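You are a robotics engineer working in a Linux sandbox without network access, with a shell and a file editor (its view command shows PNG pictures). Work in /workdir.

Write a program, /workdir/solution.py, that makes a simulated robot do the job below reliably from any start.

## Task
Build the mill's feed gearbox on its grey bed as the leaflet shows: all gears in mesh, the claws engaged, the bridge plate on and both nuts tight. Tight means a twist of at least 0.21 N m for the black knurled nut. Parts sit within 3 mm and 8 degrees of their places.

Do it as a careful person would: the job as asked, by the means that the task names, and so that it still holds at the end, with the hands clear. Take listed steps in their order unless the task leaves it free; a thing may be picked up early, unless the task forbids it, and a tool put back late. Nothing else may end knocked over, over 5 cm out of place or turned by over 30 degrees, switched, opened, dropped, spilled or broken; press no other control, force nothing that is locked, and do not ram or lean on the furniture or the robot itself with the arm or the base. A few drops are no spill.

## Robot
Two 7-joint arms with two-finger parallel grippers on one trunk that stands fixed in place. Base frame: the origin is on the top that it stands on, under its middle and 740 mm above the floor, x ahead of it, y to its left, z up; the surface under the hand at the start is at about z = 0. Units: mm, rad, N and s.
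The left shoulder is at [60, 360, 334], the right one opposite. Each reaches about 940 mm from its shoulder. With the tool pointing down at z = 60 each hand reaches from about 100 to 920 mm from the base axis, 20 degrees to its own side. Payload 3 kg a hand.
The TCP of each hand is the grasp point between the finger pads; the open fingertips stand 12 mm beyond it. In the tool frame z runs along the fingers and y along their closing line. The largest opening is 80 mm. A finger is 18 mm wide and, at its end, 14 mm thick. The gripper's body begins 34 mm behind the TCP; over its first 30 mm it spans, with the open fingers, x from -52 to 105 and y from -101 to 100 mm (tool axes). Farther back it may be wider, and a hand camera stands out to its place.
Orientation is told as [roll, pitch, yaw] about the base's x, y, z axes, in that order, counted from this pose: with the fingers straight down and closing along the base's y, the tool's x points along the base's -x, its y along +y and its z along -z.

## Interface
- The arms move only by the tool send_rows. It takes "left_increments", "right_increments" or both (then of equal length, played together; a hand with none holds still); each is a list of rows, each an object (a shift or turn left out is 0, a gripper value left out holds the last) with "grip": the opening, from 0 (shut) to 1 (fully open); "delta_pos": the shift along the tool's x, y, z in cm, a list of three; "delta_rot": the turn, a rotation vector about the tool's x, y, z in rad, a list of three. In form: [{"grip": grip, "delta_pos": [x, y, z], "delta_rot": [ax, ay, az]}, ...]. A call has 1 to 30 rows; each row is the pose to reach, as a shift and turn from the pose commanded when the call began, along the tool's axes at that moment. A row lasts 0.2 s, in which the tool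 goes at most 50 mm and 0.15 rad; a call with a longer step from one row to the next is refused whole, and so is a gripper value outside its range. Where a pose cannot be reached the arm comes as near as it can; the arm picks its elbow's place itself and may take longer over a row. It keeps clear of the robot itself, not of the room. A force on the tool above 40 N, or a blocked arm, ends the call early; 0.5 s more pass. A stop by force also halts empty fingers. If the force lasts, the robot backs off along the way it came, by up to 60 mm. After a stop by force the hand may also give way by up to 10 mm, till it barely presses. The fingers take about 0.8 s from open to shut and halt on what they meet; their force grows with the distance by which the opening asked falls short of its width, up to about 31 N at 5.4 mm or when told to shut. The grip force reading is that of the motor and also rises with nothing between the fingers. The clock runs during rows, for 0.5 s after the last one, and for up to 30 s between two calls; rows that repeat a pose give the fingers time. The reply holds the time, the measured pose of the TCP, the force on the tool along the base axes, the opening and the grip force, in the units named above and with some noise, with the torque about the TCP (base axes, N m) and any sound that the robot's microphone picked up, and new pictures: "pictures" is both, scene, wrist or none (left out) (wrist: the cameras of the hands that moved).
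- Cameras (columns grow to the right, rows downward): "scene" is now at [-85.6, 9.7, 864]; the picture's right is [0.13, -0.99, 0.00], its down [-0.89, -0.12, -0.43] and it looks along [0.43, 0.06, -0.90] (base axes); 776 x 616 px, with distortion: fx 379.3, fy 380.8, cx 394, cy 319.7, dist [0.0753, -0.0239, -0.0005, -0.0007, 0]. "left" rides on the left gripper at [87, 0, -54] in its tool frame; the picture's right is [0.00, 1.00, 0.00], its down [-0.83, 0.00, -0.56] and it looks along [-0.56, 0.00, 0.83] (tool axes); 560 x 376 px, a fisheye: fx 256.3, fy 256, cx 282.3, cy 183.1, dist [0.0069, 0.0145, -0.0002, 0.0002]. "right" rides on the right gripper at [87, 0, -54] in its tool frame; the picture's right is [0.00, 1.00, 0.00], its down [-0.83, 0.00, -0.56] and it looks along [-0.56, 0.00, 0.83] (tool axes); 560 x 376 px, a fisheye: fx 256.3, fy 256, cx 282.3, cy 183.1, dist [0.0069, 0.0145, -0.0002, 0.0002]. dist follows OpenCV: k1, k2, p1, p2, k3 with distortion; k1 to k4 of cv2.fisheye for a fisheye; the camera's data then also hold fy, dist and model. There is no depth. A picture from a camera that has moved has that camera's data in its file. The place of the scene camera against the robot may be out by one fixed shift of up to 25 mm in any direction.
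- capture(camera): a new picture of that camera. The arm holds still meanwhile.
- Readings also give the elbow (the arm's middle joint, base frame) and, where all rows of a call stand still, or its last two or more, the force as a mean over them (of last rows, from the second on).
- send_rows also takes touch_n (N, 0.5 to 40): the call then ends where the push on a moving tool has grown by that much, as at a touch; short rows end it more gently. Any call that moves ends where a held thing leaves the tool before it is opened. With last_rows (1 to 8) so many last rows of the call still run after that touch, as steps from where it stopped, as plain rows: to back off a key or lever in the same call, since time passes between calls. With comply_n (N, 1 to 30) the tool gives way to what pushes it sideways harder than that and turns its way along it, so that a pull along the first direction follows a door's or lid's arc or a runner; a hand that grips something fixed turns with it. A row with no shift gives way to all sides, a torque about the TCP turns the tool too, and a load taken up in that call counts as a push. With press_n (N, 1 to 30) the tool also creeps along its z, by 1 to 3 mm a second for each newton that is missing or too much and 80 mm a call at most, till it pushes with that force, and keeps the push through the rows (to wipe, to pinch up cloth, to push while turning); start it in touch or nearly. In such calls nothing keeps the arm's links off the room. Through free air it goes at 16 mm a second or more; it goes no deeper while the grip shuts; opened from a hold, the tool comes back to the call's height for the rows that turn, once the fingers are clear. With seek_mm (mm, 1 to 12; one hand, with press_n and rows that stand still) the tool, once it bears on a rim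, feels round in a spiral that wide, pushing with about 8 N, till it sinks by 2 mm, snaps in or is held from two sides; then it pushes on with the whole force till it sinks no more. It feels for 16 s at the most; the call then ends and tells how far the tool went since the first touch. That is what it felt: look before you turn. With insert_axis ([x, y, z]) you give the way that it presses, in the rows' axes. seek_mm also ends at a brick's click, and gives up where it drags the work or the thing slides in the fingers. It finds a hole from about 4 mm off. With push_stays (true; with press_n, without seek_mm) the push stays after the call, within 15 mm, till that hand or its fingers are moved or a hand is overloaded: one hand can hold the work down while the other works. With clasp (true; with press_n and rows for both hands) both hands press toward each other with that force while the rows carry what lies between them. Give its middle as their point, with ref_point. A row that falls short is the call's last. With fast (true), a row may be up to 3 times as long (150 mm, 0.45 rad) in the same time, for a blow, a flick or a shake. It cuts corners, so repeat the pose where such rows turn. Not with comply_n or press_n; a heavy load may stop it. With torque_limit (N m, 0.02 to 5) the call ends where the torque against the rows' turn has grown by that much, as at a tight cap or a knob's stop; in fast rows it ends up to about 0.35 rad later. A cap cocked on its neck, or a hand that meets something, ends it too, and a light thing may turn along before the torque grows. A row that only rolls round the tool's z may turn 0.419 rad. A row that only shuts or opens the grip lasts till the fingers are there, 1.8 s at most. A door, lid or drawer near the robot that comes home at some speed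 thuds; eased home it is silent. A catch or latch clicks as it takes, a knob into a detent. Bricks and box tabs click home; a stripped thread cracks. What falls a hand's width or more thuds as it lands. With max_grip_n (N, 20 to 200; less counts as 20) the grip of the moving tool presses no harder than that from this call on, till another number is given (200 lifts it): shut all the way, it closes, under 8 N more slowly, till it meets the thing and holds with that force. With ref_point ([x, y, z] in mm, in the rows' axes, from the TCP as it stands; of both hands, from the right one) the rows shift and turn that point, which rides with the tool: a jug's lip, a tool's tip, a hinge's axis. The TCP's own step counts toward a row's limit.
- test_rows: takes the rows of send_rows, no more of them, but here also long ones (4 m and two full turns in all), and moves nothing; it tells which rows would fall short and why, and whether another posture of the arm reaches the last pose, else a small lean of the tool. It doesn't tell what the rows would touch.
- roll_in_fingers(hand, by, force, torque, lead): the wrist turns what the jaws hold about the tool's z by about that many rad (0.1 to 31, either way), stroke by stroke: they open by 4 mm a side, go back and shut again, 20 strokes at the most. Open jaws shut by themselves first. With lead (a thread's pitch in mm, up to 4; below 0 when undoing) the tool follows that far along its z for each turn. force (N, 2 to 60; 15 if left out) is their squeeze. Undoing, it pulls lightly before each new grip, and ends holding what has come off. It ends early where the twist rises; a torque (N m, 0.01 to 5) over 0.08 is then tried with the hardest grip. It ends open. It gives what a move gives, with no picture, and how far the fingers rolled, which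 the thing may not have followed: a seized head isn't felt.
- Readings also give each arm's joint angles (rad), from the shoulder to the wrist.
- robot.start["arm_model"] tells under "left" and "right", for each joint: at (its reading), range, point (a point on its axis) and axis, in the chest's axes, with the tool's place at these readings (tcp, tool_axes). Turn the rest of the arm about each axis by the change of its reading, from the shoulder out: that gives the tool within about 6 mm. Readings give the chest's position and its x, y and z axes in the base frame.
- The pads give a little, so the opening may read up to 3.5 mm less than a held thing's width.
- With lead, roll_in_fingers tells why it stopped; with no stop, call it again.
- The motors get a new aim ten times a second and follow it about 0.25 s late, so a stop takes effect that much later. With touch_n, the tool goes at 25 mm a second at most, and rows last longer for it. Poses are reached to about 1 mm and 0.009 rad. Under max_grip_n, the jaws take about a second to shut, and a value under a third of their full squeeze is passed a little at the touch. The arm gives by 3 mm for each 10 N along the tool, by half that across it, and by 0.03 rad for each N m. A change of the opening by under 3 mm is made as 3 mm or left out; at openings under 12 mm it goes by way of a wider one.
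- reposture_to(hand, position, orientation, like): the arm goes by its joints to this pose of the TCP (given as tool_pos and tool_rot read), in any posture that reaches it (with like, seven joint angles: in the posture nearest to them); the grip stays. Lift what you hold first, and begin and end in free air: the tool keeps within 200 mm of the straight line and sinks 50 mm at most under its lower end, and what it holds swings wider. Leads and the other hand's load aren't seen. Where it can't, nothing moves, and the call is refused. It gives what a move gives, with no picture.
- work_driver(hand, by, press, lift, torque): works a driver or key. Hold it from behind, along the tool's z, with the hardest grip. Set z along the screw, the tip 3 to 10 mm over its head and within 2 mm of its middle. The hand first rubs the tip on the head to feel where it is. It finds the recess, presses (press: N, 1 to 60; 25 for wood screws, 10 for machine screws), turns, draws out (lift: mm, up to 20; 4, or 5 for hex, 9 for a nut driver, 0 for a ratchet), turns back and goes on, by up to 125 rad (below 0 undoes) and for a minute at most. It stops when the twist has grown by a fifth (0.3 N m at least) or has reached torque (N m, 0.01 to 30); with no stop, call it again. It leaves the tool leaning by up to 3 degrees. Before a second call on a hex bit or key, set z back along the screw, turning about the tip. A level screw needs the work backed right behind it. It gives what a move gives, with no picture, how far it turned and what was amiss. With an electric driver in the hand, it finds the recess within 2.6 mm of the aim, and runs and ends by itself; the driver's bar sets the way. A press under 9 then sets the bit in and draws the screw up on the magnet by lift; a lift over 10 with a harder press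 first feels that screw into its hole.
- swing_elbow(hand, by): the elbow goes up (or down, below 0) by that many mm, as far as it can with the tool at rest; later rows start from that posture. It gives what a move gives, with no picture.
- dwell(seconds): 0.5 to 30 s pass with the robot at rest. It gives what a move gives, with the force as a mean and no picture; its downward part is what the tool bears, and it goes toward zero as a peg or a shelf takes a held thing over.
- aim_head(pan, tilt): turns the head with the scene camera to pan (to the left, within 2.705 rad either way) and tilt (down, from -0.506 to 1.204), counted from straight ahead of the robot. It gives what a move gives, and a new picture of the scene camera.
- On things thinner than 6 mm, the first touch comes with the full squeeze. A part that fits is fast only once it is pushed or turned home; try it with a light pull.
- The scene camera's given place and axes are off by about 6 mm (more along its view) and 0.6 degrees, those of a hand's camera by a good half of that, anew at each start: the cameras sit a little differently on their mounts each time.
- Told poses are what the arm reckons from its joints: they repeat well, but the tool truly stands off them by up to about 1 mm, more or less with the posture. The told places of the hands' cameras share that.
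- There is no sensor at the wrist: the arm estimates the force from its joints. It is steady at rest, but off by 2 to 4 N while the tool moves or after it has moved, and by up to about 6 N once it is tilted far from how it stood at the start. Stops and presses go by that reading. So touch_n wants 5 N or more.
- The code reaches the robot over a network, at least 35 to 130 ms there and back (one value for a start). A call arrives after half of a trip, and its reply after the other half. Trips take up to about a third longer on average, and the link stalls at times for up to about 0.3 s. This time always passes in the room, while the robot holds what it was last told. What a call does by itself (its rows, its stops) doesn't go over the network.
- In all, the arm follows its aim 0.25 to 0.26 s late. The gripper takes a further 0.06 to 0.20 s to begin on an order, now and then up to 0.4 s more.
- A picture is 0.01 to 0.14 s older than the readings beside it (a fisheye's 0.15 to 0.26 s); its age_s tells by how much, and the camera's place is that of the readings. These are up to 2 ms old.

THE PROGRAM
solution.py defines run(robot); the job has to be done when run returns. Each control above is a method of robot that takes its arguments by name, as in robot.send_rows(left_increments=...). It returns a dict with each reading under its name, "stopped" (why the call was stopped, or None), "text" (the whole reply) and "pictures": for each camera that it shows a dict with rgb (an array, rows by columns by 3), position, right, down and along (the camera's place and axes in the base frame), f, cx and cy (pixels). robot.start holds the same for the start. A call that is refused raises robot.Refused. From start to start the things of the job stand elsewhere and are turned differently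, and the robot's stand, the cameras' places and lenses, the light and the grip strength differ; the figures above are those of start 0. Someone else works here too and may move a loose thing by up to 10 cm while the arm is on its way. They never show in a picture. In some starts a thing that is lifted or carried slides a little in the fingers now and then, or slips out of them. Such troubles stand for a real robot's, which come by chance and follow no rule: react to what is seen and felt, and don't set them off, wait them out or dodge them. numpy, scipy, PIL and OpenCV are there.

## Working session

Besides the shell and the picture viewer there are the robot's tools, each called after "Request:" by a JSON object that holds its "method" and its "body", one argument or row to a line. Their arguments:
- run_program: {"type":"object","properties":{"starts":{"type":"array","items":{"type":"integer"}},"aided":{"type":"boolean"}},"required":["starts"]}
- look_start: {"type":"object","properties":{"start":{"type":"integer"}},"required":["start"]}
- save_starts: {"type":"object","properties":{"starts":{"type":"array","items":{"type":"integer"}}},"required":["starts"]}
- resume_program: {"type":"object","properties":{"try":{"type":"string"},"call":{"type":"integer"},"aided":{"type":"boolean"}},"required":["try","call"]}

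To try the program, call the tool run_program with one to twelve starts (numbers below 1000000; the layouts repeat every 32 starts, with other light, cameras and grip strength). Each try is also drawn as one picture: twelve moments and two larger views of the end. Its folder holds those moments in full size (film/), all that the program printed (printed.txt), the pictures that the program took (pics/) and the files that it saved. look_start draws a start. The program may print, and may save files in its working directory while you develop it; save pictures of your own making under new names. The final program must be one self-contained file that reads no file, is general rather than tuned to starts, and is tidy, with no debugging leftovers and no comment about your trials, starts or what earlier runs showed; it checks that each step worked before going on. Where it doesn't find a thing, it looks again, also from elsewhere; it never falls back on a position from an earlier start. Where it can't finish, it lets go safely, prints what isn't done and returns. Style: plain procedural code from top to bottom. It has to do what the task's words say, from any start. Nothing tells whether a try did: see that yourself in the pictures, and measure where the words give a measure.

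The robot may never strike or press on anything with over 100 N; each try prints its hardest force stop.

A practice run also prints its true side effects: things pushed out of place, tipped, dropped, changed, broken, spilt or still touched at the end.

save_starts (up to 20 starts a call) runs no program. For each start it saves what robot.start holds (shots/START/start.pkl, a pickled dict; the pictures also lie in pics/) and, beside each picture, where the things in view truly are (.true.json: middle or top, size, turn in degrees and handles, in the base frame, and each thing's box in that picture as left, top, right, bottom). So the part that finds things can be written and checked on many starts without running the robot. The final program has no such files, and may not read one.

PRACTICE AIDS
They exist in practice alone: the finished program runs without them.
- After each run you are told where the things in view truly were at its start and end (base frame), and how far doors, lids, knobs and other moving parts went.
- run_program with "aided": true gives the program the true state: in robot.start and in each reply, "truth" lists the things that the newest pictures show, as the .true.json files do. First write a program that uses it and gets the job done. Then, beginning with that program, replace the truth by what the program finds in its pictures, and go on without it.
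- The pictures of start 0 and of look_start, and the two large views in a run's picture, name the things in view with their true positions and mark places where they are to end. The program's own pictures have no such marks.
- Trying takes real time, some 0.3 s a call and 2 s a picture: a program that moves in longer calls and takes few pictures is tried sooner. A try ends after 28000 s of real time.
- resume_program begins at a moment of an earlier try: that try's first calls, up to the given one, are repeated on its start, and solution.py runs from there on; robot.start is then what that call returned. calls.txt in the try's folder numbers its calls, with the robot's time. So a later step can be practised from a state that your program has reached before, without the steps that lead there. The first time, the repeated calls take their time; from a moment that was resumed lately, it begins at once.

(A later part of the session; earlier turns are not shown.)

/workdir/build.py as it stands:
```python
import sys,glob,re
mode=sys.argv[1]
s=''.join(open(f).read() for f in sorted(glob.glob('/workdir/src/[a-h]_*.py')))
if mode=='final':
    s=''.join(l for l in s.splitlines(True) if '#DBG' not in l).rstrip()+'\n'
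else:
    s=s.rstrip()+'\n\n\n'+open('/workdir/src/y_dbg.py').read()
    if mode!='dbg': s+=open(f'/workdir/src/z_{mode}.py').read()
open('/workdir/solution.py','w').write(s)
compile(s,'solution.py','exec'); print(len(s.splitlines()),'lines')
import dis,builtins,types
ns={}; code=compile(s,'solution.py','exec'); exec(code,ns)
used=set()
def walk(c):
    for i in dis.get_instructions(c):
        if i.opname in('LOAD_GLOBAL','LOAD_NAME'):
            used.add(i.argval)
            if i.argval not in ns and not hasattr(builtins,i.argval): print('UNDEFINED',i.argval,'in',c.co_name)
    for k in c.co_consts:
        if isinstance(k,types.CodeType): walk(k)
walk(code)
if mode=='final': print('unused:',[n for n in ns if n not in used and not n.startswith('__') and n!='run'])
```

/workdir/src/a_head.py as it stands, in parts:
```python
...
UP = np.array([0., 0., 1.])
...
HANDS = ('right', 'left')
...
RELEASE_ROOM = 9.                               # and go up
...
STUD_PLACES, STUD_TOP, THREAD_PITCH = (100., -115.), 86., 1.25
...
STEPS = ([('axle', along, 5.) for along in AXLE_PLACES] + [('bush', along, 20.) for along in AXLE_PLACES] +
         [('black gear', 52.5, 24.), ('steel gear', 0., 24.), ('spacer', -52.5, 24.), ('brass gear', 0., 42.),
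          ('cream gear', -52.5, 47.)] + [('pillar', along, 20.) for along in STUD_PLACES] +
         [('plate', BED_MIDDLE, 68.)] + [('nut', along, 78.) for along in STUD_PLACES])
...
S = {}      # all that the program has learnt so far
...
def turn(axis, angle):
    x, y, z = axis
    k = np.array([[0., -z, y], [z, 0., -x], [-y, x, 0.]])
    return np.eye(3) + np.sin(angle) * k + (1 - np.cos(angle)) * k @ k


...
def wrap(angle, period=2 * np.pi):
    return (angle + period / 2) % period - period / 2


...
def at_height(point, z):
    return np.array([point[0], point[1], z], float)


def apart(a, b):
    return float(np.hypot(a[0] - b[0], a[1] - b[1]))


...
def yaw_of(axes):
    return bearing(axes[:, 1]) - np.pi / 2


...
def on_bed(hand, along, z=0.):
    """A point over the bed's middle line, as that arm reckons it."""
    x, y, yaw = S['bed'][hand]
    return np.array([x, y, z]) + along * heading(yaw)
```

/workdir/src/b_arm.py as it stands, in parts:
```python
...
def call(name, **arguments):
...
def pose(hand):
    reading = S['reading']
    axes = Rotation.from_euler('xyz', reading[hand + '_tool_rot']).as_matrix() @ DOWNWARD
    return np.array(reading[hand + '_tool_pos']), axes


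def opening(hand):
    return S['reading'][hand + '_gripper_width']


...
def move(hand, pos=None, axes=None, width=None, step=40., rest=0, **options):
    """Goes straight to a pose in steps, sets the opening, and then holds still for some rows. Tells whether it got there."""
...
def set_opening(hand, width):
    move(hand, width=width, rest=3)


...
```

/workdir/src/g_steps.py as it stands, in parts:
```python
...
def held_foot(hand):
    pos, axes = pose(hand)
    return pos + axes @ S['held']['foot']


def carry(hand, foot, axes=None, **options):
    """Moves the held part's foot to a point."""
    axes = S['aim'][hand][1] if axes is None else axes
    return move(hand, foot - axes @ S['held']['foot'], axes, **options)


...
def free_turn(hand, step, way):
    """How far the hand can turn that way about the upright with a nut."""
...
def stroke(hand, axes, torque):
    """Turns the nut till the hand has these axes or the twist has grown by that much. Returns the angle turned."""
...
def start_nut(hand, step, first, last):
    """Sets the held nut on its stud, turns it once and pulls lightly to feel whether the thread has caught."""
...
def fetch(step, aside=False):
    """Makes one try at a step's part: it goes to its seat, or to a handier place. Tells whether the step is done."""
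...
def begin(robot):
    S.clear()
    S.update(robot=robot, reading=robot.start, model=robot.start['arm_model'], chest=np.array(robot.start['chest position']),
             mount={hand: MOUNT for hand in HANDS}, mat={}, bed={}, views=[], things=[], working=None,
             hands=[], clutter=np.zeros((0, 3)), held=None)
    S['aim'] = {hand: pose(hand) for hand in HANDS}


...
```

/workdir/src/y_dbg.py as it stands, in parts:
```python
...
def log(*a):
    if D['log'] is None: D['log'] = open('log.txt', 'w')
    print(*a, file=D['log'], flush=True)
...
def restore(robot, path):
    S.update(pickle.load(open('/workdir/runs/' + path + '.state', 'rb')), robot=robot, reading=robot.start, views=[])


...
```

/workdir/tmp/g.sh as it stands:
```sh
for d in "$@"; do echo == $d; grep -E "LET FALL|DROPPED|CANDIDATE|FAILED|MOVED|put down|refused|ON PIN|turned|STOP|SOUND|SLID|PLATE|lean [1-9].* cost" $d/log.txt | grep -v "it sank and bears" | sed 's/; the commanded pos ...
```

```bash
cd /workdir; N=14 bash tmp/g.sh runs/040_start{96,99,100,104,105,106,107,112,113}
```

```text
== runs/040_start96
 PICK FAILED [ 0.21 -0.44 97.77] None 29.5
 ON PIN brass gear [267.84 56.85 46.8 ] 0.70 0.49 [([268.0, 57.0, 59.0], [47.0, 71.0], 0, 119.0)]
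 STOP send_rows the force on the tool passed its limit at 41 N (the readings are from after the stop)
 refused right [ 144.9 -852.3 380.1] [418. 112.85 195. ] [-1.32 -0.18 -0.07 2.15 -0.01 1.17 0.01] [ 0.89 0.3 0.04 2.04 -0.01 0.8 -0.9 ] it found no way there; nothing mov
 refused right [ 131.1 -774. 280.2] [418. 112.85 195. ] [-1.36 -0.32 -0.04 2.56 -0.01 0.9 0.01] [ 0.89 0.3 0.04 2.04 -0.01 0.8 -0.9 ] it found no way there; nothing moved
 refused right [ 131.1 -774.2 280.1] [418. 112.85 195. ] [-1.36 -0.32 -0.04 2.56 -0.01 0.9 0.01] [ 0.89 0.3 0.04 2.04 -0.01 0.8 -0.9 ] it found no way there; nothing move
 refused right [314. -24.6 279.7] [418. 112.85 195. ] [ 0.9 -0.32 0.03 2.56 0.01 0.9 -0.01] [ 0.89 0.3 0.04 2.04 -0.01 0.8 -0.9 ] it found no way there; nothing moved
 refused right [313.6 -24.8 279.9] [418. 112.85 195. ] [ 0.96 -0.32 -0.04 2.56 -0.01 0.9 -0.9 ] [ 0.89 0.3 0.04 2.04 -0.01 0.8 -0.9 ] it found no way there; nothing moved
 refused right [313.6 -24.8 279.9] [418. 112.85 195. ] [ 0.96 -0.32 -0.04 2.56 -0.01 0.9 -0.9 ] [ 0.97 0.3 -0.05 2.04 0.02 0.8 -0.4 ] it found no way there; nothing moved
 refused right [313.6 -24.8 279.9] [418. 112.85 195. ] [ 0.96 -0.32 -0.04 2.56 -0.01 0.9 -0.9 ] [ 0.97 0.3 -0.05 2.04 0.02 0.8 -0.4 ] it found no way there; nothing moved
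 refused right [313.7 -25. 280.3] [418. 112.85 195. ] [ 0.88 -0.32 0.04 2.56 0.02 0.9 -0.01] [ 0.97 0.3 -0.05 2.04 0.02 0.8 -0.4 ] it found no way there; nothing moved
 refused right [313.6 -25.1 279.9] [418. 112.85 195. ] [ 0.88 -0.32 0.04 2.56 0.01 0.9 -0.01] [ 0.97 0.3 -0.05 2.04 0.02 0.8 -0.4 ] it found no way there; nothing moved
 refused right [313.6 -25. 279.8] [418. 112.85 195. ] [ 0.87 -0.32 0.05 2.56 0.02 0.9 -0.4 ] [ 0.97 0.3 -0.05 2.04 0.02 0.8 -0.4 ] it found no way there; nothing moved
 refused right [313.6 -25. 279.8] [418. 112.85 195. ] [ 0.87 -0.32 0.05 2.56 0.02 0.9 -0.4 ] [ 1.02 0.3 -0.1 2.04 0.04 0.8 -1.2 ] it found no way there; nothing moved
== runs/040_start99
 ON PIN cream gear [266.56 -94.99 46.7 ] 0.54 0.75 [([267.0, -95.0, 56.0], [47.0, 66.0], 0, -108.0)]
 turned 38.7 2
 turned 61.7 1
== runs/040_start100
 put down plate [420.18 -1.96 0. ] yaw 2.09 lean 0.00 cost 1.6 z 0.0
 PICK FAILED [ -0.24 0.45 128. ] None 40.5
 ON PIN brass gear [266.77 -41.78 40.4 ] 0.69 0.48 [([267.0, -43.0, 54.0], [42.0, 66.0], 0, -147.0)]
 PICK FAILED [-0.2 0.21 -0.03] None 0.0
 CANDIDATE cream gear [ 77. -181.81 0. ] 0.82 [ 123.7 -245.51 9.5 ] lean 0.00 yaw 0.00 truly [([129.0, -248.0, 9.0], 0)]
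 put down cream gear [ 400.38 -220.96 0. ] yaw 0.00 lean 0.00 cost 5.3 z 0.0
 STOP send_rows the arm was blocked (arm near the robot's body)
 ON PIN pillar [ 266.98 -156.78 19.3 ] 0.64 0.66 [([267.0, -158.0, 44.0], [20.0, 68.0], 0, 4.0)]
 turned 38.1 2
 turned 38.2 2
== runs/040_start104
 turned 38.4 2
 CANDIDATE nut [96. 9.38 0. ] 0.44 [97.8 3.18 8.5 ] lean 0.00 yaw 0.00 truly [([95.0, 9.0, 9.0], 0)]
 CANDIDATE nut [96. 8.17 0. ] 0.46 [92.1 4.07 8.5 ] lean 0.00 yaw 0.00 truly [([95.0, 9.0, 9.0], 0)]
 CANDIDATE nut [261. 80.17 0. ] 0.24 [271.5 89.57 24.6 ] lean 1.57 yaw 3.24 truly [([95.0, 9.0, 9.0], 0)]
 CANDIDATE nut [96. 8.17 0. ] 0.45 [96.1 4.57 8.5 ] lean 0.00 yaw 0.00 truly [([95.0, 9.0, 9.0], 0)]
 CANDIDATE nut [294. -6.83 0. ] 0.24 [288.5 -8.33 28.5 ] lean 3.14 yaw 0.00 truly [([95.0, 9.0, 9.0], 0)]
 CANDIDATE nut [267. 83.17 0. ] 0.15 [283. 87.07 8.5 ] lean 0.00 yaw 0.00 truly [([95.0, 9.0, 9.0], 0)]
 CANDIDATE nut [96. 8.17 0. ] 0.43 [90.9 1.77 8.5 ] lean 0.00 yaw 0.00 truly [([95.0, 9.0, 9.0], 0)]
 CANDIDATE nut [297. -6.83 0. ] 0.36 [289.9 -8.73 34.6 ] lean 1.57 yaw 1.23 truly [([95.0, 9.0, 9.0], 0)]
 CANDIDATE nut [300. -78.83 0. ] 0.22 [293.2 -60.93 34.6 ] lean 1.57 yaw 0.20 truly [([95.0, 9.0, 9.0], 0)]
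== runs/040_start105
 refused right [238.2 28.6 279.6] [364. 377.95 195. ] [ 1.27 -0.3 -0.12 2.53 -0.04 0.9 -0. ] [ 1.22 0.88 -0.03 1.13 -0.12 0.98 -2.4 ] it found no way there; nothing moved
 refused right [238.6 28.5 279.7] [364. 377.95 195. ] [ 0.87 -0.39 0.3 2.65 -0.01 0.69 -2.49] [ 1.22 0.88 -0.03 1.13 -0.12 0.98 -2.4 ] it found no way there; nothing move
 refused right [238.6 28.5 279.7] [364. 377.95 195. ] [ 0.87 -0.39 0.3 2.65 -0.01 0.69 -2.49] [ 1.22 0.86 -0.05 1.17 -0.06 0.93 -2.7 ] it found no way there; nothing move
 refused right [238.7 21.7 280.1] [364. 377.95 195. ] [ 0.88 -0.41 0.29 2.67 -0.01 0.69 -2.5 ] [ 1.22 0.86 -0.05 1.17 -0.06 0.93 -2.7 ] it found no way there; nothing mov
 refused right [239. 21.9 280.3] [364. 377.95 195. ] [ 1.16 -0.32 -0.03 2.56 -0.01 0.9 0. ] [ 1.22 0.86 -0.05 1.17 -0.06 0.93 -2.7 ] it found no way there; nothing moved
 refused right [238.2 28.4 280.1] [364. 377.95 195. ] [ 1.27 -0.3 -0.13 2.54 -0.05 0.9 -0. ] [ 1.22 0.86 -0.05 1.17 -0.06 0.93 -2.7 ] it found no way there; nothing moved
 refused right [238.6 28.3 280.4] [364. 377.95 195. ] [ 0.93 -0.39 0.23 2.67 0.03 0.67 -2.8 ] [ 1.22 0.86 -0.05 1.17 -0.06 0.93 -2.7 ] it found no way there; nothing move
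 refused right [238.6 28.3 280.4] [364. 377.95 195. ] [ 0.93 -0.39 0.23 2.67 0.03 0.67 -2.8 ] [ 1.36 0.93 -0.24 1.06 0.04 1.06 -2.2 ] it found no way there; nothing moved
 refused right [238.6 21.7 279.8] [364. 377.95 195. ] [ 0.94 -0.41 0.22 2.69 0.03 0.67 -2.81] [ 1.36 0.93 -0.24 1.06 0.04 1.06 -2.2 ] it found no way there; nothing moved
 refused right [238.7 21.5 280.3] [364. 377.95 195. ] [ 1.16 -0.32 -0.03 2.55 -0.01 0.9 0. ] [ 1.36 0.93 -0.24 1.06 0.04 1.06 -2.2 ] it found no way there; nothing moved
 refused right [238.6 28.2 280.2] [364. 377.95 195. ] [ 1.27 -0.3 -0.13 2.54 -0.05 0.9 -0. ] [ 1.36 0.93 -0.24 1.06 0.04 1.06 -2.2 ] it found no way there; nothing moved
 refused right [238.1 27.9 279.9] [364. 377.95 195. ] [ 0.84 -0.38 0.35 2.63 -0.05 0.74 -2.2 ] [ 1.36 0.93 -0.24 1.06 0.04 1.06 -2.2 ] it found no way there; nothing move
 refused right [238.1 27.9 279.9] [364. 377.95 195. ] [ 0.84 -0.38 0.35 2.63 -0.05 0.74 -2.2 ] [ 1.21 0.85 -0.03 1.19 -0. 0.9 -3. ] it found no way there; nothing moved
 refused right [238.7 22. 280.3] [364. 377.95 195. ] [ 0.87 -0.39 0.31 2.64 -0.07 0.74 -2.2 ] [ 1.21 0.85 -0.03 1.19 -0. 0.9 -3. ] it found no way there; nothing moved
== runs/040_start106
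 turned 38.2 2
 turned 38.1 2
== runs/040_start107
 PICK FAILED [ 1.87 0.26 55.17] None 24.3
 turned 38.5 2
 turned 38.2 2
== runs/040_start112
 refused right [354.5 338. 195.2] [266.99 5.04 195. ] [0.72 0.75 0.48 1.52 0.28 0.72 1.78] [-0.01 -0.52 1.29 2.79 -0.07 0.34 -1.8 ] it found no way there; nothing moved
 refused right [ 341. -230. 195.4] [ 479.19 -261.99 195. ] [-1.22 0.35 1.72 2.49 -0.35 1.46 0.17] [-0.94 -0.61 1.42 2.88 -0.06 -0.01 -2. ] it found no way there; nothing 
 put down steel gear [ 479.74 -262.92 0. ] yaw 0.00 lean 0.00 cost 5.4 z 0.0
 CANDIDATE steel gear [ 479.74 -262.92 0. ] 0.39 [ 475.34 -244.52 37. ] lean 1.57 yaw 4.41 truly [([483.0, -205.0, 12.0], 0)]
 CANDIDATE steel gear [ 480. -206.46 0. ] 1.08 [ 482.9 -205.86 11.5 ] lean 0.00 yaw 0.00 truly [([483.0, -205.0, 12.0], 0)]
 STOP send_rows the arm was blocked (arm near the robot's body)
 refused right [ 341.6 -279.9 55. ] [266.95 4.2 195. ] [ 2.57 -0.13 -2.53 2.96 -0.83 0.1 -0.44] [ 0.94 -0.15 0.12 2.65 0.03 0.65 -0.8 ] it found no way there; nothing mov
 refused right [238.2 30.6 280.1] [354.09 381.76 195. ] [ 0.95 -0.29 0.19 2.52 0.07 0.91 -0.1 ] [ 1.17 1.08 0.06 0.73 -0.05 1.34 -0.6 ] it found no way there; nothing mov
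 refused right [238.4 30.4 280. ] [354.09 381.76 195. ] [ 1.02 -0.29 0.12 2.52 0.04 0.91 -0.7 ] [ 1.17 1.08 0.06 0.73 -0.05 1.34 -0.6 ] it found no way there; nothing mov
 refused right [238.4 30.4 280. ] [354.09 381.76 195. ] [ 1.02 -0.29 0.12 2.52 0.04 0.91 -0.7 ] [ 1.19 1.08 0. 0.73 -0. 1.34 -1.4 ] it found no way there; nothing moved
 refused right [239.4 21.9 280. ] [354.09 381.76 195. ] [ 1.02 -0.31 0.11 2.55 0.04 0.91 -0.71] [ 1.19 1.08 0. 0.73 -0. 1.34 -1.4 ] it found no way there; nothing moved
 refused right [238.6 21.9 280. ] [354.09 381.76 195. ] [ 1.17 -0.31 -0.04 2.55 -0.02 0.9 0.01] [ 1.19 1.08 0. 0.73 -0. 1.34 -1.4 ] it found no way there; nothing moved
 refused right [238.7 29.9 280.2] [354.09 381.76 195. ] [ 0.96 -0.29 0.18 2.53 0.07 0.91 -0.1 ] [ 1.19 1.08 0. 0.73 -0. 1.34 -1.4 ] it found no way there; nothing moved
 refused right [238.1 30.2 279.7] [354.09 381.76 195. ] [ 1.28 -0.29 -0.13 2.53 -0.05 0.9 -1.41] [ 1.19 1.08 0. 0.73 -0. 1.34 -1.4 ] it found no way there; nothing moved
== runs/040_start113
 put down plate [440.19 197.9 0. ] yaw 0.00 lean 0.00 cost 2.7 z 0.0
 put down steel gear [ 419.8 -202.33 0. ] yaw 0.00 lean 0.00 cost 8.7 z 0.0
 PICK FAILED [-0.23 -0.02 41.9 ] None 38.0
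 PICK FAILED [ 0. -0.57 52.8 ] None 58.0
 put down cream gear [ 420.02 -203.18 0. ] yaw 0.00 lean 0.00 cost 8.7 z 0.0
 turned 13.6 2
```

```bash
cd /workdir && for s in 99 113; do echo == $s; sed -n "/^('nut'/,\$p" runs/040_start$s/log.txt | sed 's/stopped in row [0-9]* ([a-z]* hand)://; s/  */ /g' | cut -c1-150 | tail -42; done
```

```text
== 99
 stroke 3.00 of 3.00 [267.8 57.5 96.3] [-0.4, -4.6, 1.2] [0.12, 0.09, -0.24] 21.2
 stroke 3.01 of 3.00 [267.9 57.7 95.6] [-1.1, -4.9, 2.5] [0.11, -0.03, -0.22] 20.8
 stroke 3.00 of 3.00 [268. 57.5 95.1] [-2.8, -3.0, 0.8] [0.05, -0.21, -0.28] 21.1
 stroke 3.01 of 3.00 [268.2 57.7 94.8] [-2.6, -4.3, 1.2] [0.12, -0.16, -0.26] 21.0
 stroke 2.35 of 3.00 [268.9 58. 95.1] the torq [-0.7, 0.2, 1.9] [0.1, -0.06, -0.4] 21.5
 stroke 0.28 of 3.00 [267.9 57.7 95.2] the torqu [-1.4, 0.1, -0.3] [0.19, -0.11, -0.17] 21.3
 turned 38.7 2
SAVE step15 t 984.3
('nut', -115.0, 78.0) right (0.35, 0.0, 0.0, 43.0, -7) [ 344. -432.49 0. ] lean 0.00 cost 11.7 True t 984.3
 fit nut [ 344.3 -433.29 0. ] moved [ 0.3 -0.8 0. ] 0.00 score 0.80 truth 1.3
 try lean 0.00 yaw 0.00 floor 0 [ 344.3 -433.29 8.5 ] filled 0.79 [0.8] [0.41] spread 0.0 => 1.21
 try lean 1.57 yaw 1.57 floor 0 [ 345.5 -440.59 14.6 ] filled 0.79 [0.44] [0.17] spread 0.0 => 0.96
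 try lean 3.14 yaw 0.00 floor 0 [ 344.3 -432.09 8.5 ] filled 0.75 [0.47] [0.23] spread 0.0 => 0.98
 try lean 1.57 yaw 4.45 floor 0 [ 345.2 -425.69 14.6 ] filled 0.75 [0.46] [0.14] spread 0.0 => 0.89
 grip right width 29.6 [ 0.1 -0.51 -0.06]
 down [-0.01 -0.54 85.7 ] stopped in row 12 [-1.4, -1.1, -0.2]
 stroke 2.99 of 3.00 [ 268.2 -157.9 104.1] [0.7, -1.8, 2.2] [0.08, -0.02, -0.4] 20.9
 pull True [0. 0. 0.] [-0.2, -2.0, 2.3]
 stroke 3.00 of 3.00 [ 267.8 -157.5 103.1] [-4.3, 3.2, 0.9] [0.11, -0.24, -0.19] 21.5
 stroke 3.00 of 3.00 [ 267.3 -156.9 102.9] [-5.0, 4.1, 1.6] [0.14, 0.07, -0.24] 20.9
 stroke 3.00 of 3.00 [ 267.1 -156.9 102.1] [-5.7, 6.0, -0.4] [0.0, 0.17, -0.28] 20.8
 stroke 3.01 of 3.00 [ 266.7 -156.7 101.4] [-6.9, 8.1, 1.7] [-0.01, -0.21, -0.23] 21.3
 stroke 3.01 of 3.00 [ 268. -157.7 101. ] [-3.7, 2.7, 2.7] [0.14, -0.29, -0.18] 21.0
 stroke 3.00 of 3.00 [ 267.3 -157.1 100.4] [-5.4, 4.5, 0.9] [0.07, 0.06, -0.23] 21.1
 stroke 3.00 of 3.00 [ 267.2 -157.2 99.3] [-6.4, 4.8, 2.5] [0.04, -0.03, -0.18] 21.1
 stroke 3.00 of 3.00 [ 267.2 -157. 98.7] [-5.5, 4.7, 2.4] [0.15, -0.15, -0.06] 21.1
 stroke 3.00 of 3.00 [ 267.7 -157.7 98.2] [-4.7, 4.3, 1.3] [0.05, -0.47, -0.2] 21.5
 stroke 3.00 of 3.00 [ 267.2 -157. 97.8] [-7.3, 6.2, 2.3] [-0.12, -0.16, -0.19] 20.5
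 stroke 3.01 of 3.00 [ 267.2 -157.1 96.7] [-5.7, 6.5, 4.1] [0.15, 0.04, -0.2] 21.0
 stroke 2.07 of 3.00 [ 266.5 -157.6 96.7] the torq [0.4, -0.8, 0.5] [-0.08, -0.09, -0.42] 21.0
 stroke 2.99 of 3.00 [ 268.7 -158.5 96.5] [-1.3, 1.9, 1.6] [-0.26, -0.22, 0.07] 21.1
 stroke 1.18 of 3.00 [ 267.2 -158.5 97. ] the torq [-0.8, -0.7, 0.7] [-0.13, -0.27, -0.04] 20.4
 stroke 2.25 of 3.00 [ 269.1 -157.4 96.5] the torq [-1.1, -0.4, 2.5] [-0.01, -0.15, -0.05] 21.4
 stroke 3.00 of 3.00 [ 268.4 -158.2 96.3] [-0.5, 1.9, 1.3] [-0.29, -0.08, -0.03] 21.3
 stroke 0.67 of 3.00 [ 267.9 -159. 97.7] the torqu [-0.5, -1.2, 0.0] [-0.01, -0.21, -0.16] 21.7
 stroke 2.22 of 3.00 [ 269. -157.3 96.8] the torq [0.2, -1.1, -1.4] [-0.08, -0.05, -0.04] 21.1
 stroke 1.23 of 3.00 [ 267. -158.5 97.5] the torq [-1.5, 0.0, 0.7] [-0.07, -0.25, -0.13] 21.2
 stroke 2.81 of 3.00 [ 269.2 -158.3 96.6] the torq [-1.1, -0.1, 2.5] [-0.2, -0.03, -0.09] 20.8
 stroke 2.99 of 3.00 [ 268.6 -158.2 96. ] [-0.7, 1.4, 0.1] [0.23, -0.1, -0.13] 20.6
 stroke 2.29 of 3.00 [ 268.4 -157.3 96.3] the torq [-0.1, -1.9, 2.3] [-0.07, -0.05, -0.24] 21.0
 stroke 1.98 of 3.00 [ 267.4 -157.4 96.7] the torq [-1.8, -1.5, 1.3] [0.14, -0.29, -0.34] 21.2
 turned 61.7 1
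== 113
('nut', 100.0, 78.0) left (0.0, 0.0, 0.0, 43.0, 0) [426. 73.27 0. ] lean 0.00 cost 2.7 True t 855.5
 fit nut [425.8 72.87 0. ] moved [-0.2 -0.4 0. ] 0.00 score 0.77 truth 0.2
 try lean 0.00 yaw 0.00 floor 0 [425.8 72.87 8.5 ] filled 0.79 [0.77] [0.39] spread 0.0 => 1.18
 try lean 1.57 yaw 2.62 floor 0 [432.3 67.17 14.6 ] filled 0.75 [0.55] [0.2] spread 0.0 => 0.95
 try lean 3.14 yaw 0.00 floor 0 [425.8 72.87 8.5 ] filled 0.77 [0.39] [0.12] spread 0.0 => 0.89
 try lean 1.57 yaw 5.50 floor 0 [421.2 78.27 14.6 ] filled 0.76 [0.43] [0.17] spread 0.0 => 0.93
 grip left width 28.6 [ 0.1 0.13 -0.1 ]
 down [-0.14 0.12 85.2 ] stopped in row 12 [0.2, 2.2, -0.1]
 stroke 0.50 of 2.99 [266.8 -42.5 102. ] the torque [0.8, 0.9, 1.2] [-0.02, 0.12, 0.34] 40.8
 pull True [0. 0. 0.] [0.3, 1.1, 0.5]
 stroke 3.00 of 3.00 [266.6 -42.5 101.3] [-0.9, 0.6, 0.9] [-0.15, -0.17, 0.07] 41.2
 stroke 1.05 of 3.00 [266.9 -42.6 99.9] the torqu [0.9, 0.6, 0.1] [-0.06, 0.07, -0.05] 41.4
 stroke 3.00 of 3.00 [266.8 -42.5 100. ] [0.5, 1.3, 0.1] [-0.15, 0.01, 0.15] 40.8
 stroke 2.93 of 3.00 [266.7 -42.4 99.5] the torqu [0.1, 0.6, 0.7] [-0.19, -0.06, 0.04] 40.9
 stroke 0.66 of 3.00 [266.8 -42.5 99. ] the torque [0.1, 1.7, 0.5] [-0.47, -0.06, -0.05] 40.6
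 turned 13.6 2
```

```bash
cd /workdir; grep -l roll_in runs/*/calls.txt | head -20
```

```text
runs/023_start33/calls.txt
runs/024_start33/calls.txt
runs/025_start33/calls.txt
runs/026_start33/calls.txt
runs/027_start33/calls.txt
```

```bash
cd /workdir && for d in runs/03[2-9]_* runs/040_*; do if grep -q "turned" $d/log.txt 2>/dev/null; then echo "$d: $(grep -E "^\('nut'|stroke|turned" $d/log.txt | awk '/^\(.nut/{printf "\n   %s %s ", $4,$5} /stroke/{s=($0~/torq/)?"*":""; printf "%.1f%s ",$2,s; g=$NF} /turned/{printf "| F %s",g}')"; fi; done
```

```text
runs/032_start66: 
   right (29.0, 
   right (29.0, 3.0 3.0 3.0 3.0 3.0 3.0 3.0 3.0 3.0 3.0 3.0 3.0 2.1* 0.0* | F 36.5
runs/032_start67: 
   right (29.0, 
   right (29.0, 3.0 3.0 3.0 3.0 3.0 3.0 3.0 3.0 3.0 3.0 3.0 3.0 1.9* 3.0 3.0 3.0 3.0 3.0 3.0 0.1* 3.0 0.0* 0.5* | F 22.2
   left (29.0, 
runs/032_start70: 
   right (29.0, 3.0 3.0 3.0 3.0 3.0 3.0 3.0 3.0 3.0 3.0 3.0 3.0 2.0* 0.1* | F 31.9
   left (29.0, 3.0 3.0 3.0 3.0 3.0 3.0 3.0 3.0 3.0 3.0 3.0 3.0 1.2* 0.7* | F 32.2
runs/032_start71: 
   right (29.0, 3.0 3.0 3.0 3.0 3.0 3.0 3.0* 3.0 3.0 3.0 3.0 3.0 1.9* 0.5* | F 31.0
   left (29.0, 1.6* 3.0 3.0 3.0 3.0 0.6* 3.0 1.4* 3.0 3.0 3.0 3.0 3.0 3.0 1.8* 0.2* | F 30.9
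runs/033_start33: 
   left (0.0, 3.0 3.0 3.0 3.0 3.0 3.0 2.4* 3.0 3.0 3.0 3.0 3.0 3.0 0.6* 0.0* | F 27.8
   left (0.0, 3.0 3.0 3.0 3.0 2.0* 3.0 3.0 3.0 3.0 3.0 1.9* 3.0 3.0 1.3* 0.3* | F 28.0
runs/033_start66: 
   right (0.0, 3.0 3.0 3.0 3.0 3.0 3.0 3.0 3.0 3.0 3.0 3.0 3.0 2.5* 3.0 0.0* 0.0* | F 36.0
   right (0.35, 3.0 3.0 3.0 3.0 3.0 3.0 3.0 3.0 1.6* 3.0 3.0 3.0 3.0 1.1* 0.0* | F 36.5
runs/035_start77: 
   left (0.0, 
   left (0.0, 3.0 3.0 3.0 1.9* 3.0 3.0 3.0 0.9* 3.0 3.0 3.0 0.6* 3.0 3.0 2.0* 0.9* 3.0 3.0 0.5* 0.4* | F 20.0
   left (0.0, 3.0 1.9* 3.0 2.1* 3.0 3.0 3.0 0.6* 3.0 3.0 3.0 3.0 3.0 3.0 0.3* 0.4* | F 19.7
runs/039_start78: 
   right (0.0, 3.0 3.0 3.0 3.0 3.0 3.0 3.0 3.0 3.0 3.0 3.0 3.0 2.3* 0.2* | F 21.7
   left (0.0, 
   left (0.0, 3.0 3.0 3.0 3.0 3.0 3.0 3.0 3.0 3.0 3.0 3.0 3.0 2.3* 0.2* | F 21.7
runs/040_start100: 
   left (0.0, 
   left (0.0, 
   right (0.0, 3.0 3.0 3.0 3.0 3.0 3.0 3.0 3.0 3.0 3.0 3.0 3.0 1.9* 0.1* | F 42.1
   left (0.2, 
   right (0.0, 3.0 3.0 3.0 3.0 3.0 3.0 3.0 3.0 3.0 3.0 3.0 3.0 2.2* -0.0* | F 42.0
runs/040_start104: 
   left (0.0, 3.0 3.0 3.0 3.0 3.0 3.0 3.0 3.0 3.0 3.0 3.0 3.0 2.2* 0.0* | F 40.3
   right (0.35, 
runs/040_start105: 
   right (0.0, 3.0 3.0 3.0 3.0 3.0 3.0 3.0 3.0 3.0 3.0 3.0 3.0 2.5* 0.5* | F 22.2
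   left (0.0, 3.0 3.0 3.0 3.0 3.0 3.0 3.0 3.0 3.0 3.0 3.0 3.0 2.5* 0.4* | F 22.0
runs/040_start106: 
   left (0.0, 
   right (0.0, 3.0 3.0 3.0 3.0 3.0 3.0 3.0 3.0 3.0 3.0 3.0 3.0 2.1* 0.1* | F 35.9
   left (0.2, 
   right (0.0, 3.0 3.0 3.0 3.0 3.0 3.0 3.0 3.0 3.0 3.0 3.0 3.0 2.0* 0.1* | F 35.9
runs/040_start107: 
   left (0.0, 
   right (0.0, 3.0 3.0 3.0 3.0 3.0 3.0 3.0 3.0 3.0 3.0 3.0 3.0 2.0* 0.5* | F 40.7
   right (0.0, 3.0 3.0 3.0 3.0 3.0 3.0 3.0 3.0 3.0 3.0 3.0 3.0 2.1* 0.0* | F 40.0
runs/040_start112: 
   left (0.0, 
   left (0.0, 
   left (0.2, 
   left (0.2, 
   right (0.0, 3.0 3.0 3.0 3.0 0.5* 3.0 3.0 3.0 3.0 3.0 3.0 3.0 3.0 1.5* 3.0 0.1* 0.1* | F 28.1
   right (0.0, 3.0 3.0 3.0 3.0 3.0 3.0 3.0 3.0 3.0 3.0 3.0 3.0 2.4* 0.3* | F 28.6
runs/040_start113: 
   left (0.0, 0.5* 3.0 1.1* 3.0 2.9* 0.7* | F 40.6
runs/040_start96: 
   right (0.0, 3.0 3.0 3.0 3.0 3.0 3.0 3.0 3.0 3.0 3.0 3.0 3.0 2.1* 0.0* | F 28.0
   right (0.0, 3.0 3.0 3.0 3.0 3.0 3.0 3.0 3.0 3.0 3.0 3.0 3.0 2.1* 0.1* | F 28.6
runs/040_start99: 
   right (0.0, 3.0 3.0 3.0 3.0 3.0 3.0 3.0 3.0 3.0 3.0 3.0 3.0 2.4* 0.3* | F 21.3
   right (0.35, 3.0 3.0 3.0 3.0 3.0 3.0 3.0 3.0 3.0 3.0 3.0 3.0 2.1* 3.0 1.2* 2.2* 3.0 0.7* 2.2* 1.2* 2.8* 3.0 2.3* 2.0* | F 21.2
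```

```bash
cd /workdir && grep -h -i "roll" runs/02[3-7]_start33/calls.txt | cut -c1-250 | head; grep -h -i "roll" runs/02[3-7]_start33/{printed,log}.txt 2>/dev/null | cut -c1-500 | head; for d in runs/032_start67 runs/035_start77 runs/033_start33 runs/032_start71 runs/040_start105; do echo $d; grep -E "stroke|turned" $d/log.txt | sed 's/\[/ /g; s/\]/ /g; s/,/ /g' | awk '/stroke/{s=($0~/torq/)?"*":""; printf "%.1f%s:%s ",$2,s,$(NF-1)} /turned/{print ""}'; done
```

```text
176 276.1 s roll_in_fingers
178 279.3 s roll_in_fingers
180 282.4 s roll_in_fingers
182 285.4 s roll_in_fingers
184 288.5 s roll_in_fingers
181 283.1 s roll_in_fingers
183 286.2 s roll_in_fingers
185 289.3 s roll_in_fingers
187 292.4 s roll_in_fingers
180 306.8 s roll_in_fingers
{'stopped': 'the jaws are shut, and hold nothing', 't': 276.1, 'fingers rolled': 0.0, 'strokes': 0} [267.4  57.2  98.4] 0.0 1.5669959999973333
fingers rolled: 0.0
{'stopped': 'the jaws are shut, and hold nothing', 't': 279.3, 'fingers rolled': 0.0, 'strokes': 0} [267.4  57.2  98.4] 0.0 1.5669959999973333
{'stopped': 'the jaws are shut, and hold nothing', 't': 282.4, 'fingers rolled': 0.0, 'strokes': 0} [267.4  57.2  98.4] 0.0 1.5669959999973333
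{'stopped': 'the jaws are shut, and hold nothing', 't': 285.4, 'fingers rolled': 0.0, 'strokes': 0} [267.4  57.2  98.4] 0.0 1.5669959999973333
{'stopped': 'the jaws are shut, and hold nothing', 't': 288.5, 'fingers rolled': 0.0, 'strokes': 0} [267.4  57.2  98.4] 0.0 1.5669959999973333
{'stopped': 'the jaws are shut, and hold nothing', 't': 283.1, 'stops so far': '1, the hardest at 40 N', 'fingers rolled': 0.0, 'strokes': 0}
roll [] [267.1  57.   98.4] 0.0 [0.5, -0.7, -0.1] 0.06 1.077
{'stopped': 'the jaws are shut, and hold nothing', 't': 286.2, 'stops so far': '1, the hardest at 40 N', 'fingers rolled': 0.0, 'strokes': 0}
roll [] [267.1  57.   98.4] 0.0 [0.5, -0.7, -0.2] 0.06 1.077
runs/032_start67
3.0:-0.09 3.0:-0.02 3.0:-0.04 3.0:-0.08 3.0:-0.11 3.0:0.01 3.0:-0.13 3.0:-0.03 3.0:-0.05 3.0:-0.14 3.0:-0.05 3.0:-0.03 1.9*:0.15 3.0:-0.11 3.0:0.01 3.0:-0.06 3.0:0.01 3.0:-0.04 3.0:0.12 0.1*:-0.17 3.0:-0.11 0.0*:0.04 0.5*:-0.12 
runs/035_start77
3.0:0.17 3.0:0.04 3.0:0.09 1.9*:0.1 3.0:-0.12 3.0:0.1 3.0:-0.05 0.9*:0.13 3.0:-0.16 3.0:-0.06 3.0:0.15 0.6*:0.08 3.0:0.1 3.0:-0.14 2.0*:0.04 0.9*:-0.05 3.0:0.02 3.0:-0.07 0.5*:0.2 0.4*:0.09 
3.0:0.07 1.9*:0.11 3.0:0.19 2.1*:0.1 3.0:0.08 3.0:0.03 3.0:0.13 0.6*:0.05 3.0:0.21 3.0:0.2 3.0:0.02 3.0:0.12 3.0:0.06 3.0:0.1 0.3*:-0.04 0.4*:0.08 
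runs/033_start33
3.0:0.04 3.0:0.03 3.0:0.0 3.0:0.08 3.0:0.05 3.0:-0.06 2.4*:0.19 3.0:0.02 3.0:0.11 3.0:-0.04 3.0:-0.04 3.0:0.11 3.0:0.19 0.6*:0.08 0.0*:0.01 
3.0:0.02 3.0:-0.08 3.0:-0.02 3.0:0.05 2.0*:0.12 3.0:0.08 3.0:0.06 3.0:-0.06 3.0:0.11 3.0:0.01 1.9*:0.01 3.0:0.05 3.0:0.11 1.3*:-0.21 0.3*:0.16 
runs/032_start71
3.0:0.06 3.0:-0.06 3.0:0.0 3.0:0.0 3.0:-0.05 3.0:-0.1 3.0*:0.12 3.0:0.04 3.0:0.01 3.0:-0.1 3.0:-0.06 3.0:-0.06 1.9*:0.0 0.5*:-0.04 
1.6*:0.13 3.0:0.03 3.0:0.03 3.0:0.01 3.0:0.1 0.6*:0.09 3.0:0.05 1.4*:0.07 3.0:0.1 3.0:-0.15 3.0:-0.12 3.0:0.24 3.0:0.15 3.0:0.01 1.8*:-0.36 0.2*:-0.37 
runs/040_start105
3.0:0.1 3.0:-0.13 3.0:-0.07 3.0:0.13 3.0:-0.05 3.0:0.0 3.0:-0.01 3.0:-0.06 3.0:-0.04 3.0:-0.13 3.0:-0.08 3.0:-0.04 2.5*:-0.13 0.5*:0.21 
3.0:-0.02 3.0:-0.02 3.0:-0.13 3.0:0.07 3.0:-0.13 3.0:0.03 3.0:0.12 3.0:-0.03 3.0:-0.07 3.0:-0.08 3.0:0.06 3.0:0.03 2.5*:0.1 0.4*:0.04 
```

```bash
cd /workdir && grep -E "SAVE step1[45]|^\('nut" runs/040_start99/log.txt; cat src/z_t4.py | head -20; awk '$2>890 && $2<905' runs/040_start99/calls.txt | head -30;  awk '$2>982 && $2<990' runs/040_start99/calls.txt
```

```text
SAVE step14 t 751.6
('nut', 100.0, 78.0) right (0.0, 0.0, 0.0, 43.0, 0) [ 338.   -138.49    0.  ] lean 0.00 cost 14.2 True t 751.6
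SAVE step15 t 984.3
('nut', -115.0, 78.0) right (0.35, 0.0, 0.0, 43.0, -7) [ 344.   -432.49    0.  ] lean 0.00 cost 11.7 True t 984.3
import re
def probe(h,pos,axes):
    start,sa=S['aim'][h]
    row=dict(delta_pos=(sa.T@(pos-start)/10).tolist(),delta_rot=turn_vector(sa.T@axes).tolist())
    t=call('test_rows',**{h+'_increments':[row]})['text']
    m=re.search(r'row 1: (.*?); short by ([\d.]+) mm',t)
    return (float(m.group(2)),m.group(1)[:28]) if m else (0,t[:20])
def lean_axes(direction,tilt):
    # wrist displaced toward 'direction'
    return tool_axes(direction,-tilt) if False else tool_axes(direction,tilt)
def stage(h,pos,axes):
    j,m=arm_solutions(h,pos,axes); m[np.abs(j[:,4])>1.5]=-1e3
    if m.max()<0: return False
    if pose(h)[0][2]<180: move(h,at_height(S['aim'][h][0],220))
    top=at_height(pos,max(pos[2],220))
    return jump(h,top,j[m.argmax()],axes)
def run(robot):
    begin(robot); f=open('log.txt','w')
    def P(*a): print(*a,file=f,flush=True)
    spot,yaw=around_shoulder('right',-1.4,500.,380.); swing('right',spot,*posture('right',spot,tool_axes(yaw),380.))
576 890.3 s send_rows
577 896.1 s send_rows
578 897.6 s send_rows
579 903.4 s send_rows
602 983.3 s send_rows
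603 984.3 s send_rows
604 985.2 s send_rows
605 988.2 s reposture_to
606 988.3 s test_rows
607 989.0 s send_rows
```

```bash
cd /workdir && awk '$2>750 && $2<754' runs/040_start99/calls.txt; cat > src/z_t5.py <<'E'
def nut_yaw(hand):
    move(hand, rest=2, pictures='wrist')
    T=[t for t in S['reading'].get('truth') or [] if 'nut' in t['name'] and apart(t['centre'],pose(hand)[0])<20]
    return T[0]['yaw'] if T else None
def screw_on(hand, step):
    _, along, seat = step
    held = S['held']
    carry(hand, on_bed(hand, along, STUD_TOP + 10))
    first, last = (turn(UP, free_turn(hand, step, way)) @ S['aim'][hand][1] for way in (1, -1))
    start_nut(hand, step, first, last)
    turned = wrap(yaw_of(first) - yaw_of(last))
    place = held_foot(hand)
    def regrip(axes=first):
        set_opening(hand, held['width'] + RELEASE_ROOM)
        place[2] = max(STUD_TOP - 1 - turned * THREAD_PITCH / (2 * np.pi), seat)
        move(hand, place - axes @ held['foot'], axes)
        set_opening(hand, 0.)
    while turned < 35:
        regrip(); turned += stroke(hand, last, 2.)
    regrip()
    def turn_to(a):
        axes = turn(UP, -a) @ first
        move(hand, at_height(place, seat) - axes @ held['foot'], axes)
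    turn_to(1.3)
    for a in np.arange(1.4, 3.0, .1):
        turn_to(a); y = nut_yaw(hand)
        log('STEP %.1f hand %.1f nut %s' % (a, np.degrees(yaw_of(pose(hand)[1])), y), S['reading'][hand + '_torque'], S['reading'][hand + '_wrist_force'], opening(hand))
    turned = 45
    for k in range(3):
        regrip(); stroke(hand, last, 2.); log('LONG', nut_yaw(hand), S['reading'][hand + '_torque'])
    if held['tilt'] == 0:
        regrip(turn(UP, -1.5) @ first)
        r = call('roll_in_fingers', hand=hand, by=2., force=60, torque=.5, lead=1.25)
        S['aim'][hand] = pose(hand)
        log('ROLL', r['stopped'], r.get('fingers rolled'), r.get('strokes'), nut_yaw(hand)); log(r['text'][:600])
    return True
def run(robot):
    begin(robot); restore(robot, '040_start99/step14'); S['aim'] = {h: pose(h) for h in HANDS}
    for step in STEPS[14:]:
        any(fetch(step) for _ in range(5))
E
python3 build.py t5
```

```text
522 750.5 s send_rows
523 751.6 s send_rows
524 752.7 s send_rows
1711 lines
```

Request:
{"method": "resume_program", "body": {
  "try": "040_start99",
  "call": 523,
  "aided": true
}}

```text
start 99: the program ran to its end; ended at 1364 s after 251 calls; force stops 0; side effects: none; picture: runs/041_start99/film.png
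truly, at the start (base frame, mm): steel axle middle [277.0, 227.0, 44.0], turned -53.0 degrees; flanged bush middle [445.0, 179.0, 24.0], turned -19.0 degrees; steel axle middle [301.0, 195.0, 44.0], turned -53.0 degrees; flanged bush middle [526.0, 245.0, 24.0], turned 19.0 degrees; steel axle middle [325.0, 163.0, 44.0], turned -53.0 degrees; flanged bush middle [340.0, 352.0, 24.0], turned 47.0 degrees; black gear middle [349.0, -218.0, 21.0], turned 168.0 degrees; steel gear middle [166.0, 33.0, 12.0], turned 47.0 degrees; brass gear middle [393.0, -290.0, 12.0], turned 123.0 degrees; short spacer middle [338.0, -20.0, 12.0], turned -56.0 degrees; cream gear middle [121.0, -145.0, 9.0], turned -121.0 degrees; blue pillar middle [133.0, 203.0, 24.0], turned 66.0 degrees; blue pillar middle [445.0, -192.0, 24.0], turned 85.0 degrees; bridge plate middle [397.0, -26.0, 5.0], turned -85.0 degrees; black knurled nut middle [338.0, -139.0, 9.0], turned 84.0 degrees; black knurled nut middle [344.0, -432.0, 9.0], turned 108.0 degrees
truly, at the end (base frame, mm): steel axle middle [267.0, -42.0, 43.0], turned -78.0 degrees; flanged bush middle [267.0, 10.0, 44.0], turned -37.0 degrees; steel axle middle [267.0, 10.0, 43.0], turned -100.0 degrees; flanged bush middle [267.0, -42.0, 44.0], turned 22.0 degrees; steel axle middle [267.0, -95.0, 43.0], turned -79.0 degrees; flanged bush middle [267.0, -95.0, 44.0], turned 18.0 degrees; black gear middle [266.0, 11.0, 45.0], turned 164.0 degrees; steel gear middle [268.0, -42.0, 36.0], turned 146.0 degrees; brass gear middle [268.0, -42.0, 54.0], turned 164.0 degrees; short spacer middle [267.0, -95.0, 36.0], turned -133.0 degrees; cream gear middle [267.0, -95.0, 56.0], turned -108.0 degrees; blue pillar middle [267.0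, -158.0, 44.0], turned 21.0 degrees; blue pillar middle [267.0, 58.0, 44.0], turned 130.0 degrees; bridge plate middle [267.0, -50.0, 72.0], turned -90.0 degrees; black knurled nut middle [267.0, 57.0, 86.0], turned 35.0 degrees; black knurled nut middle [267.0, -157.0, 86.0], turned 177.0 degrees
```

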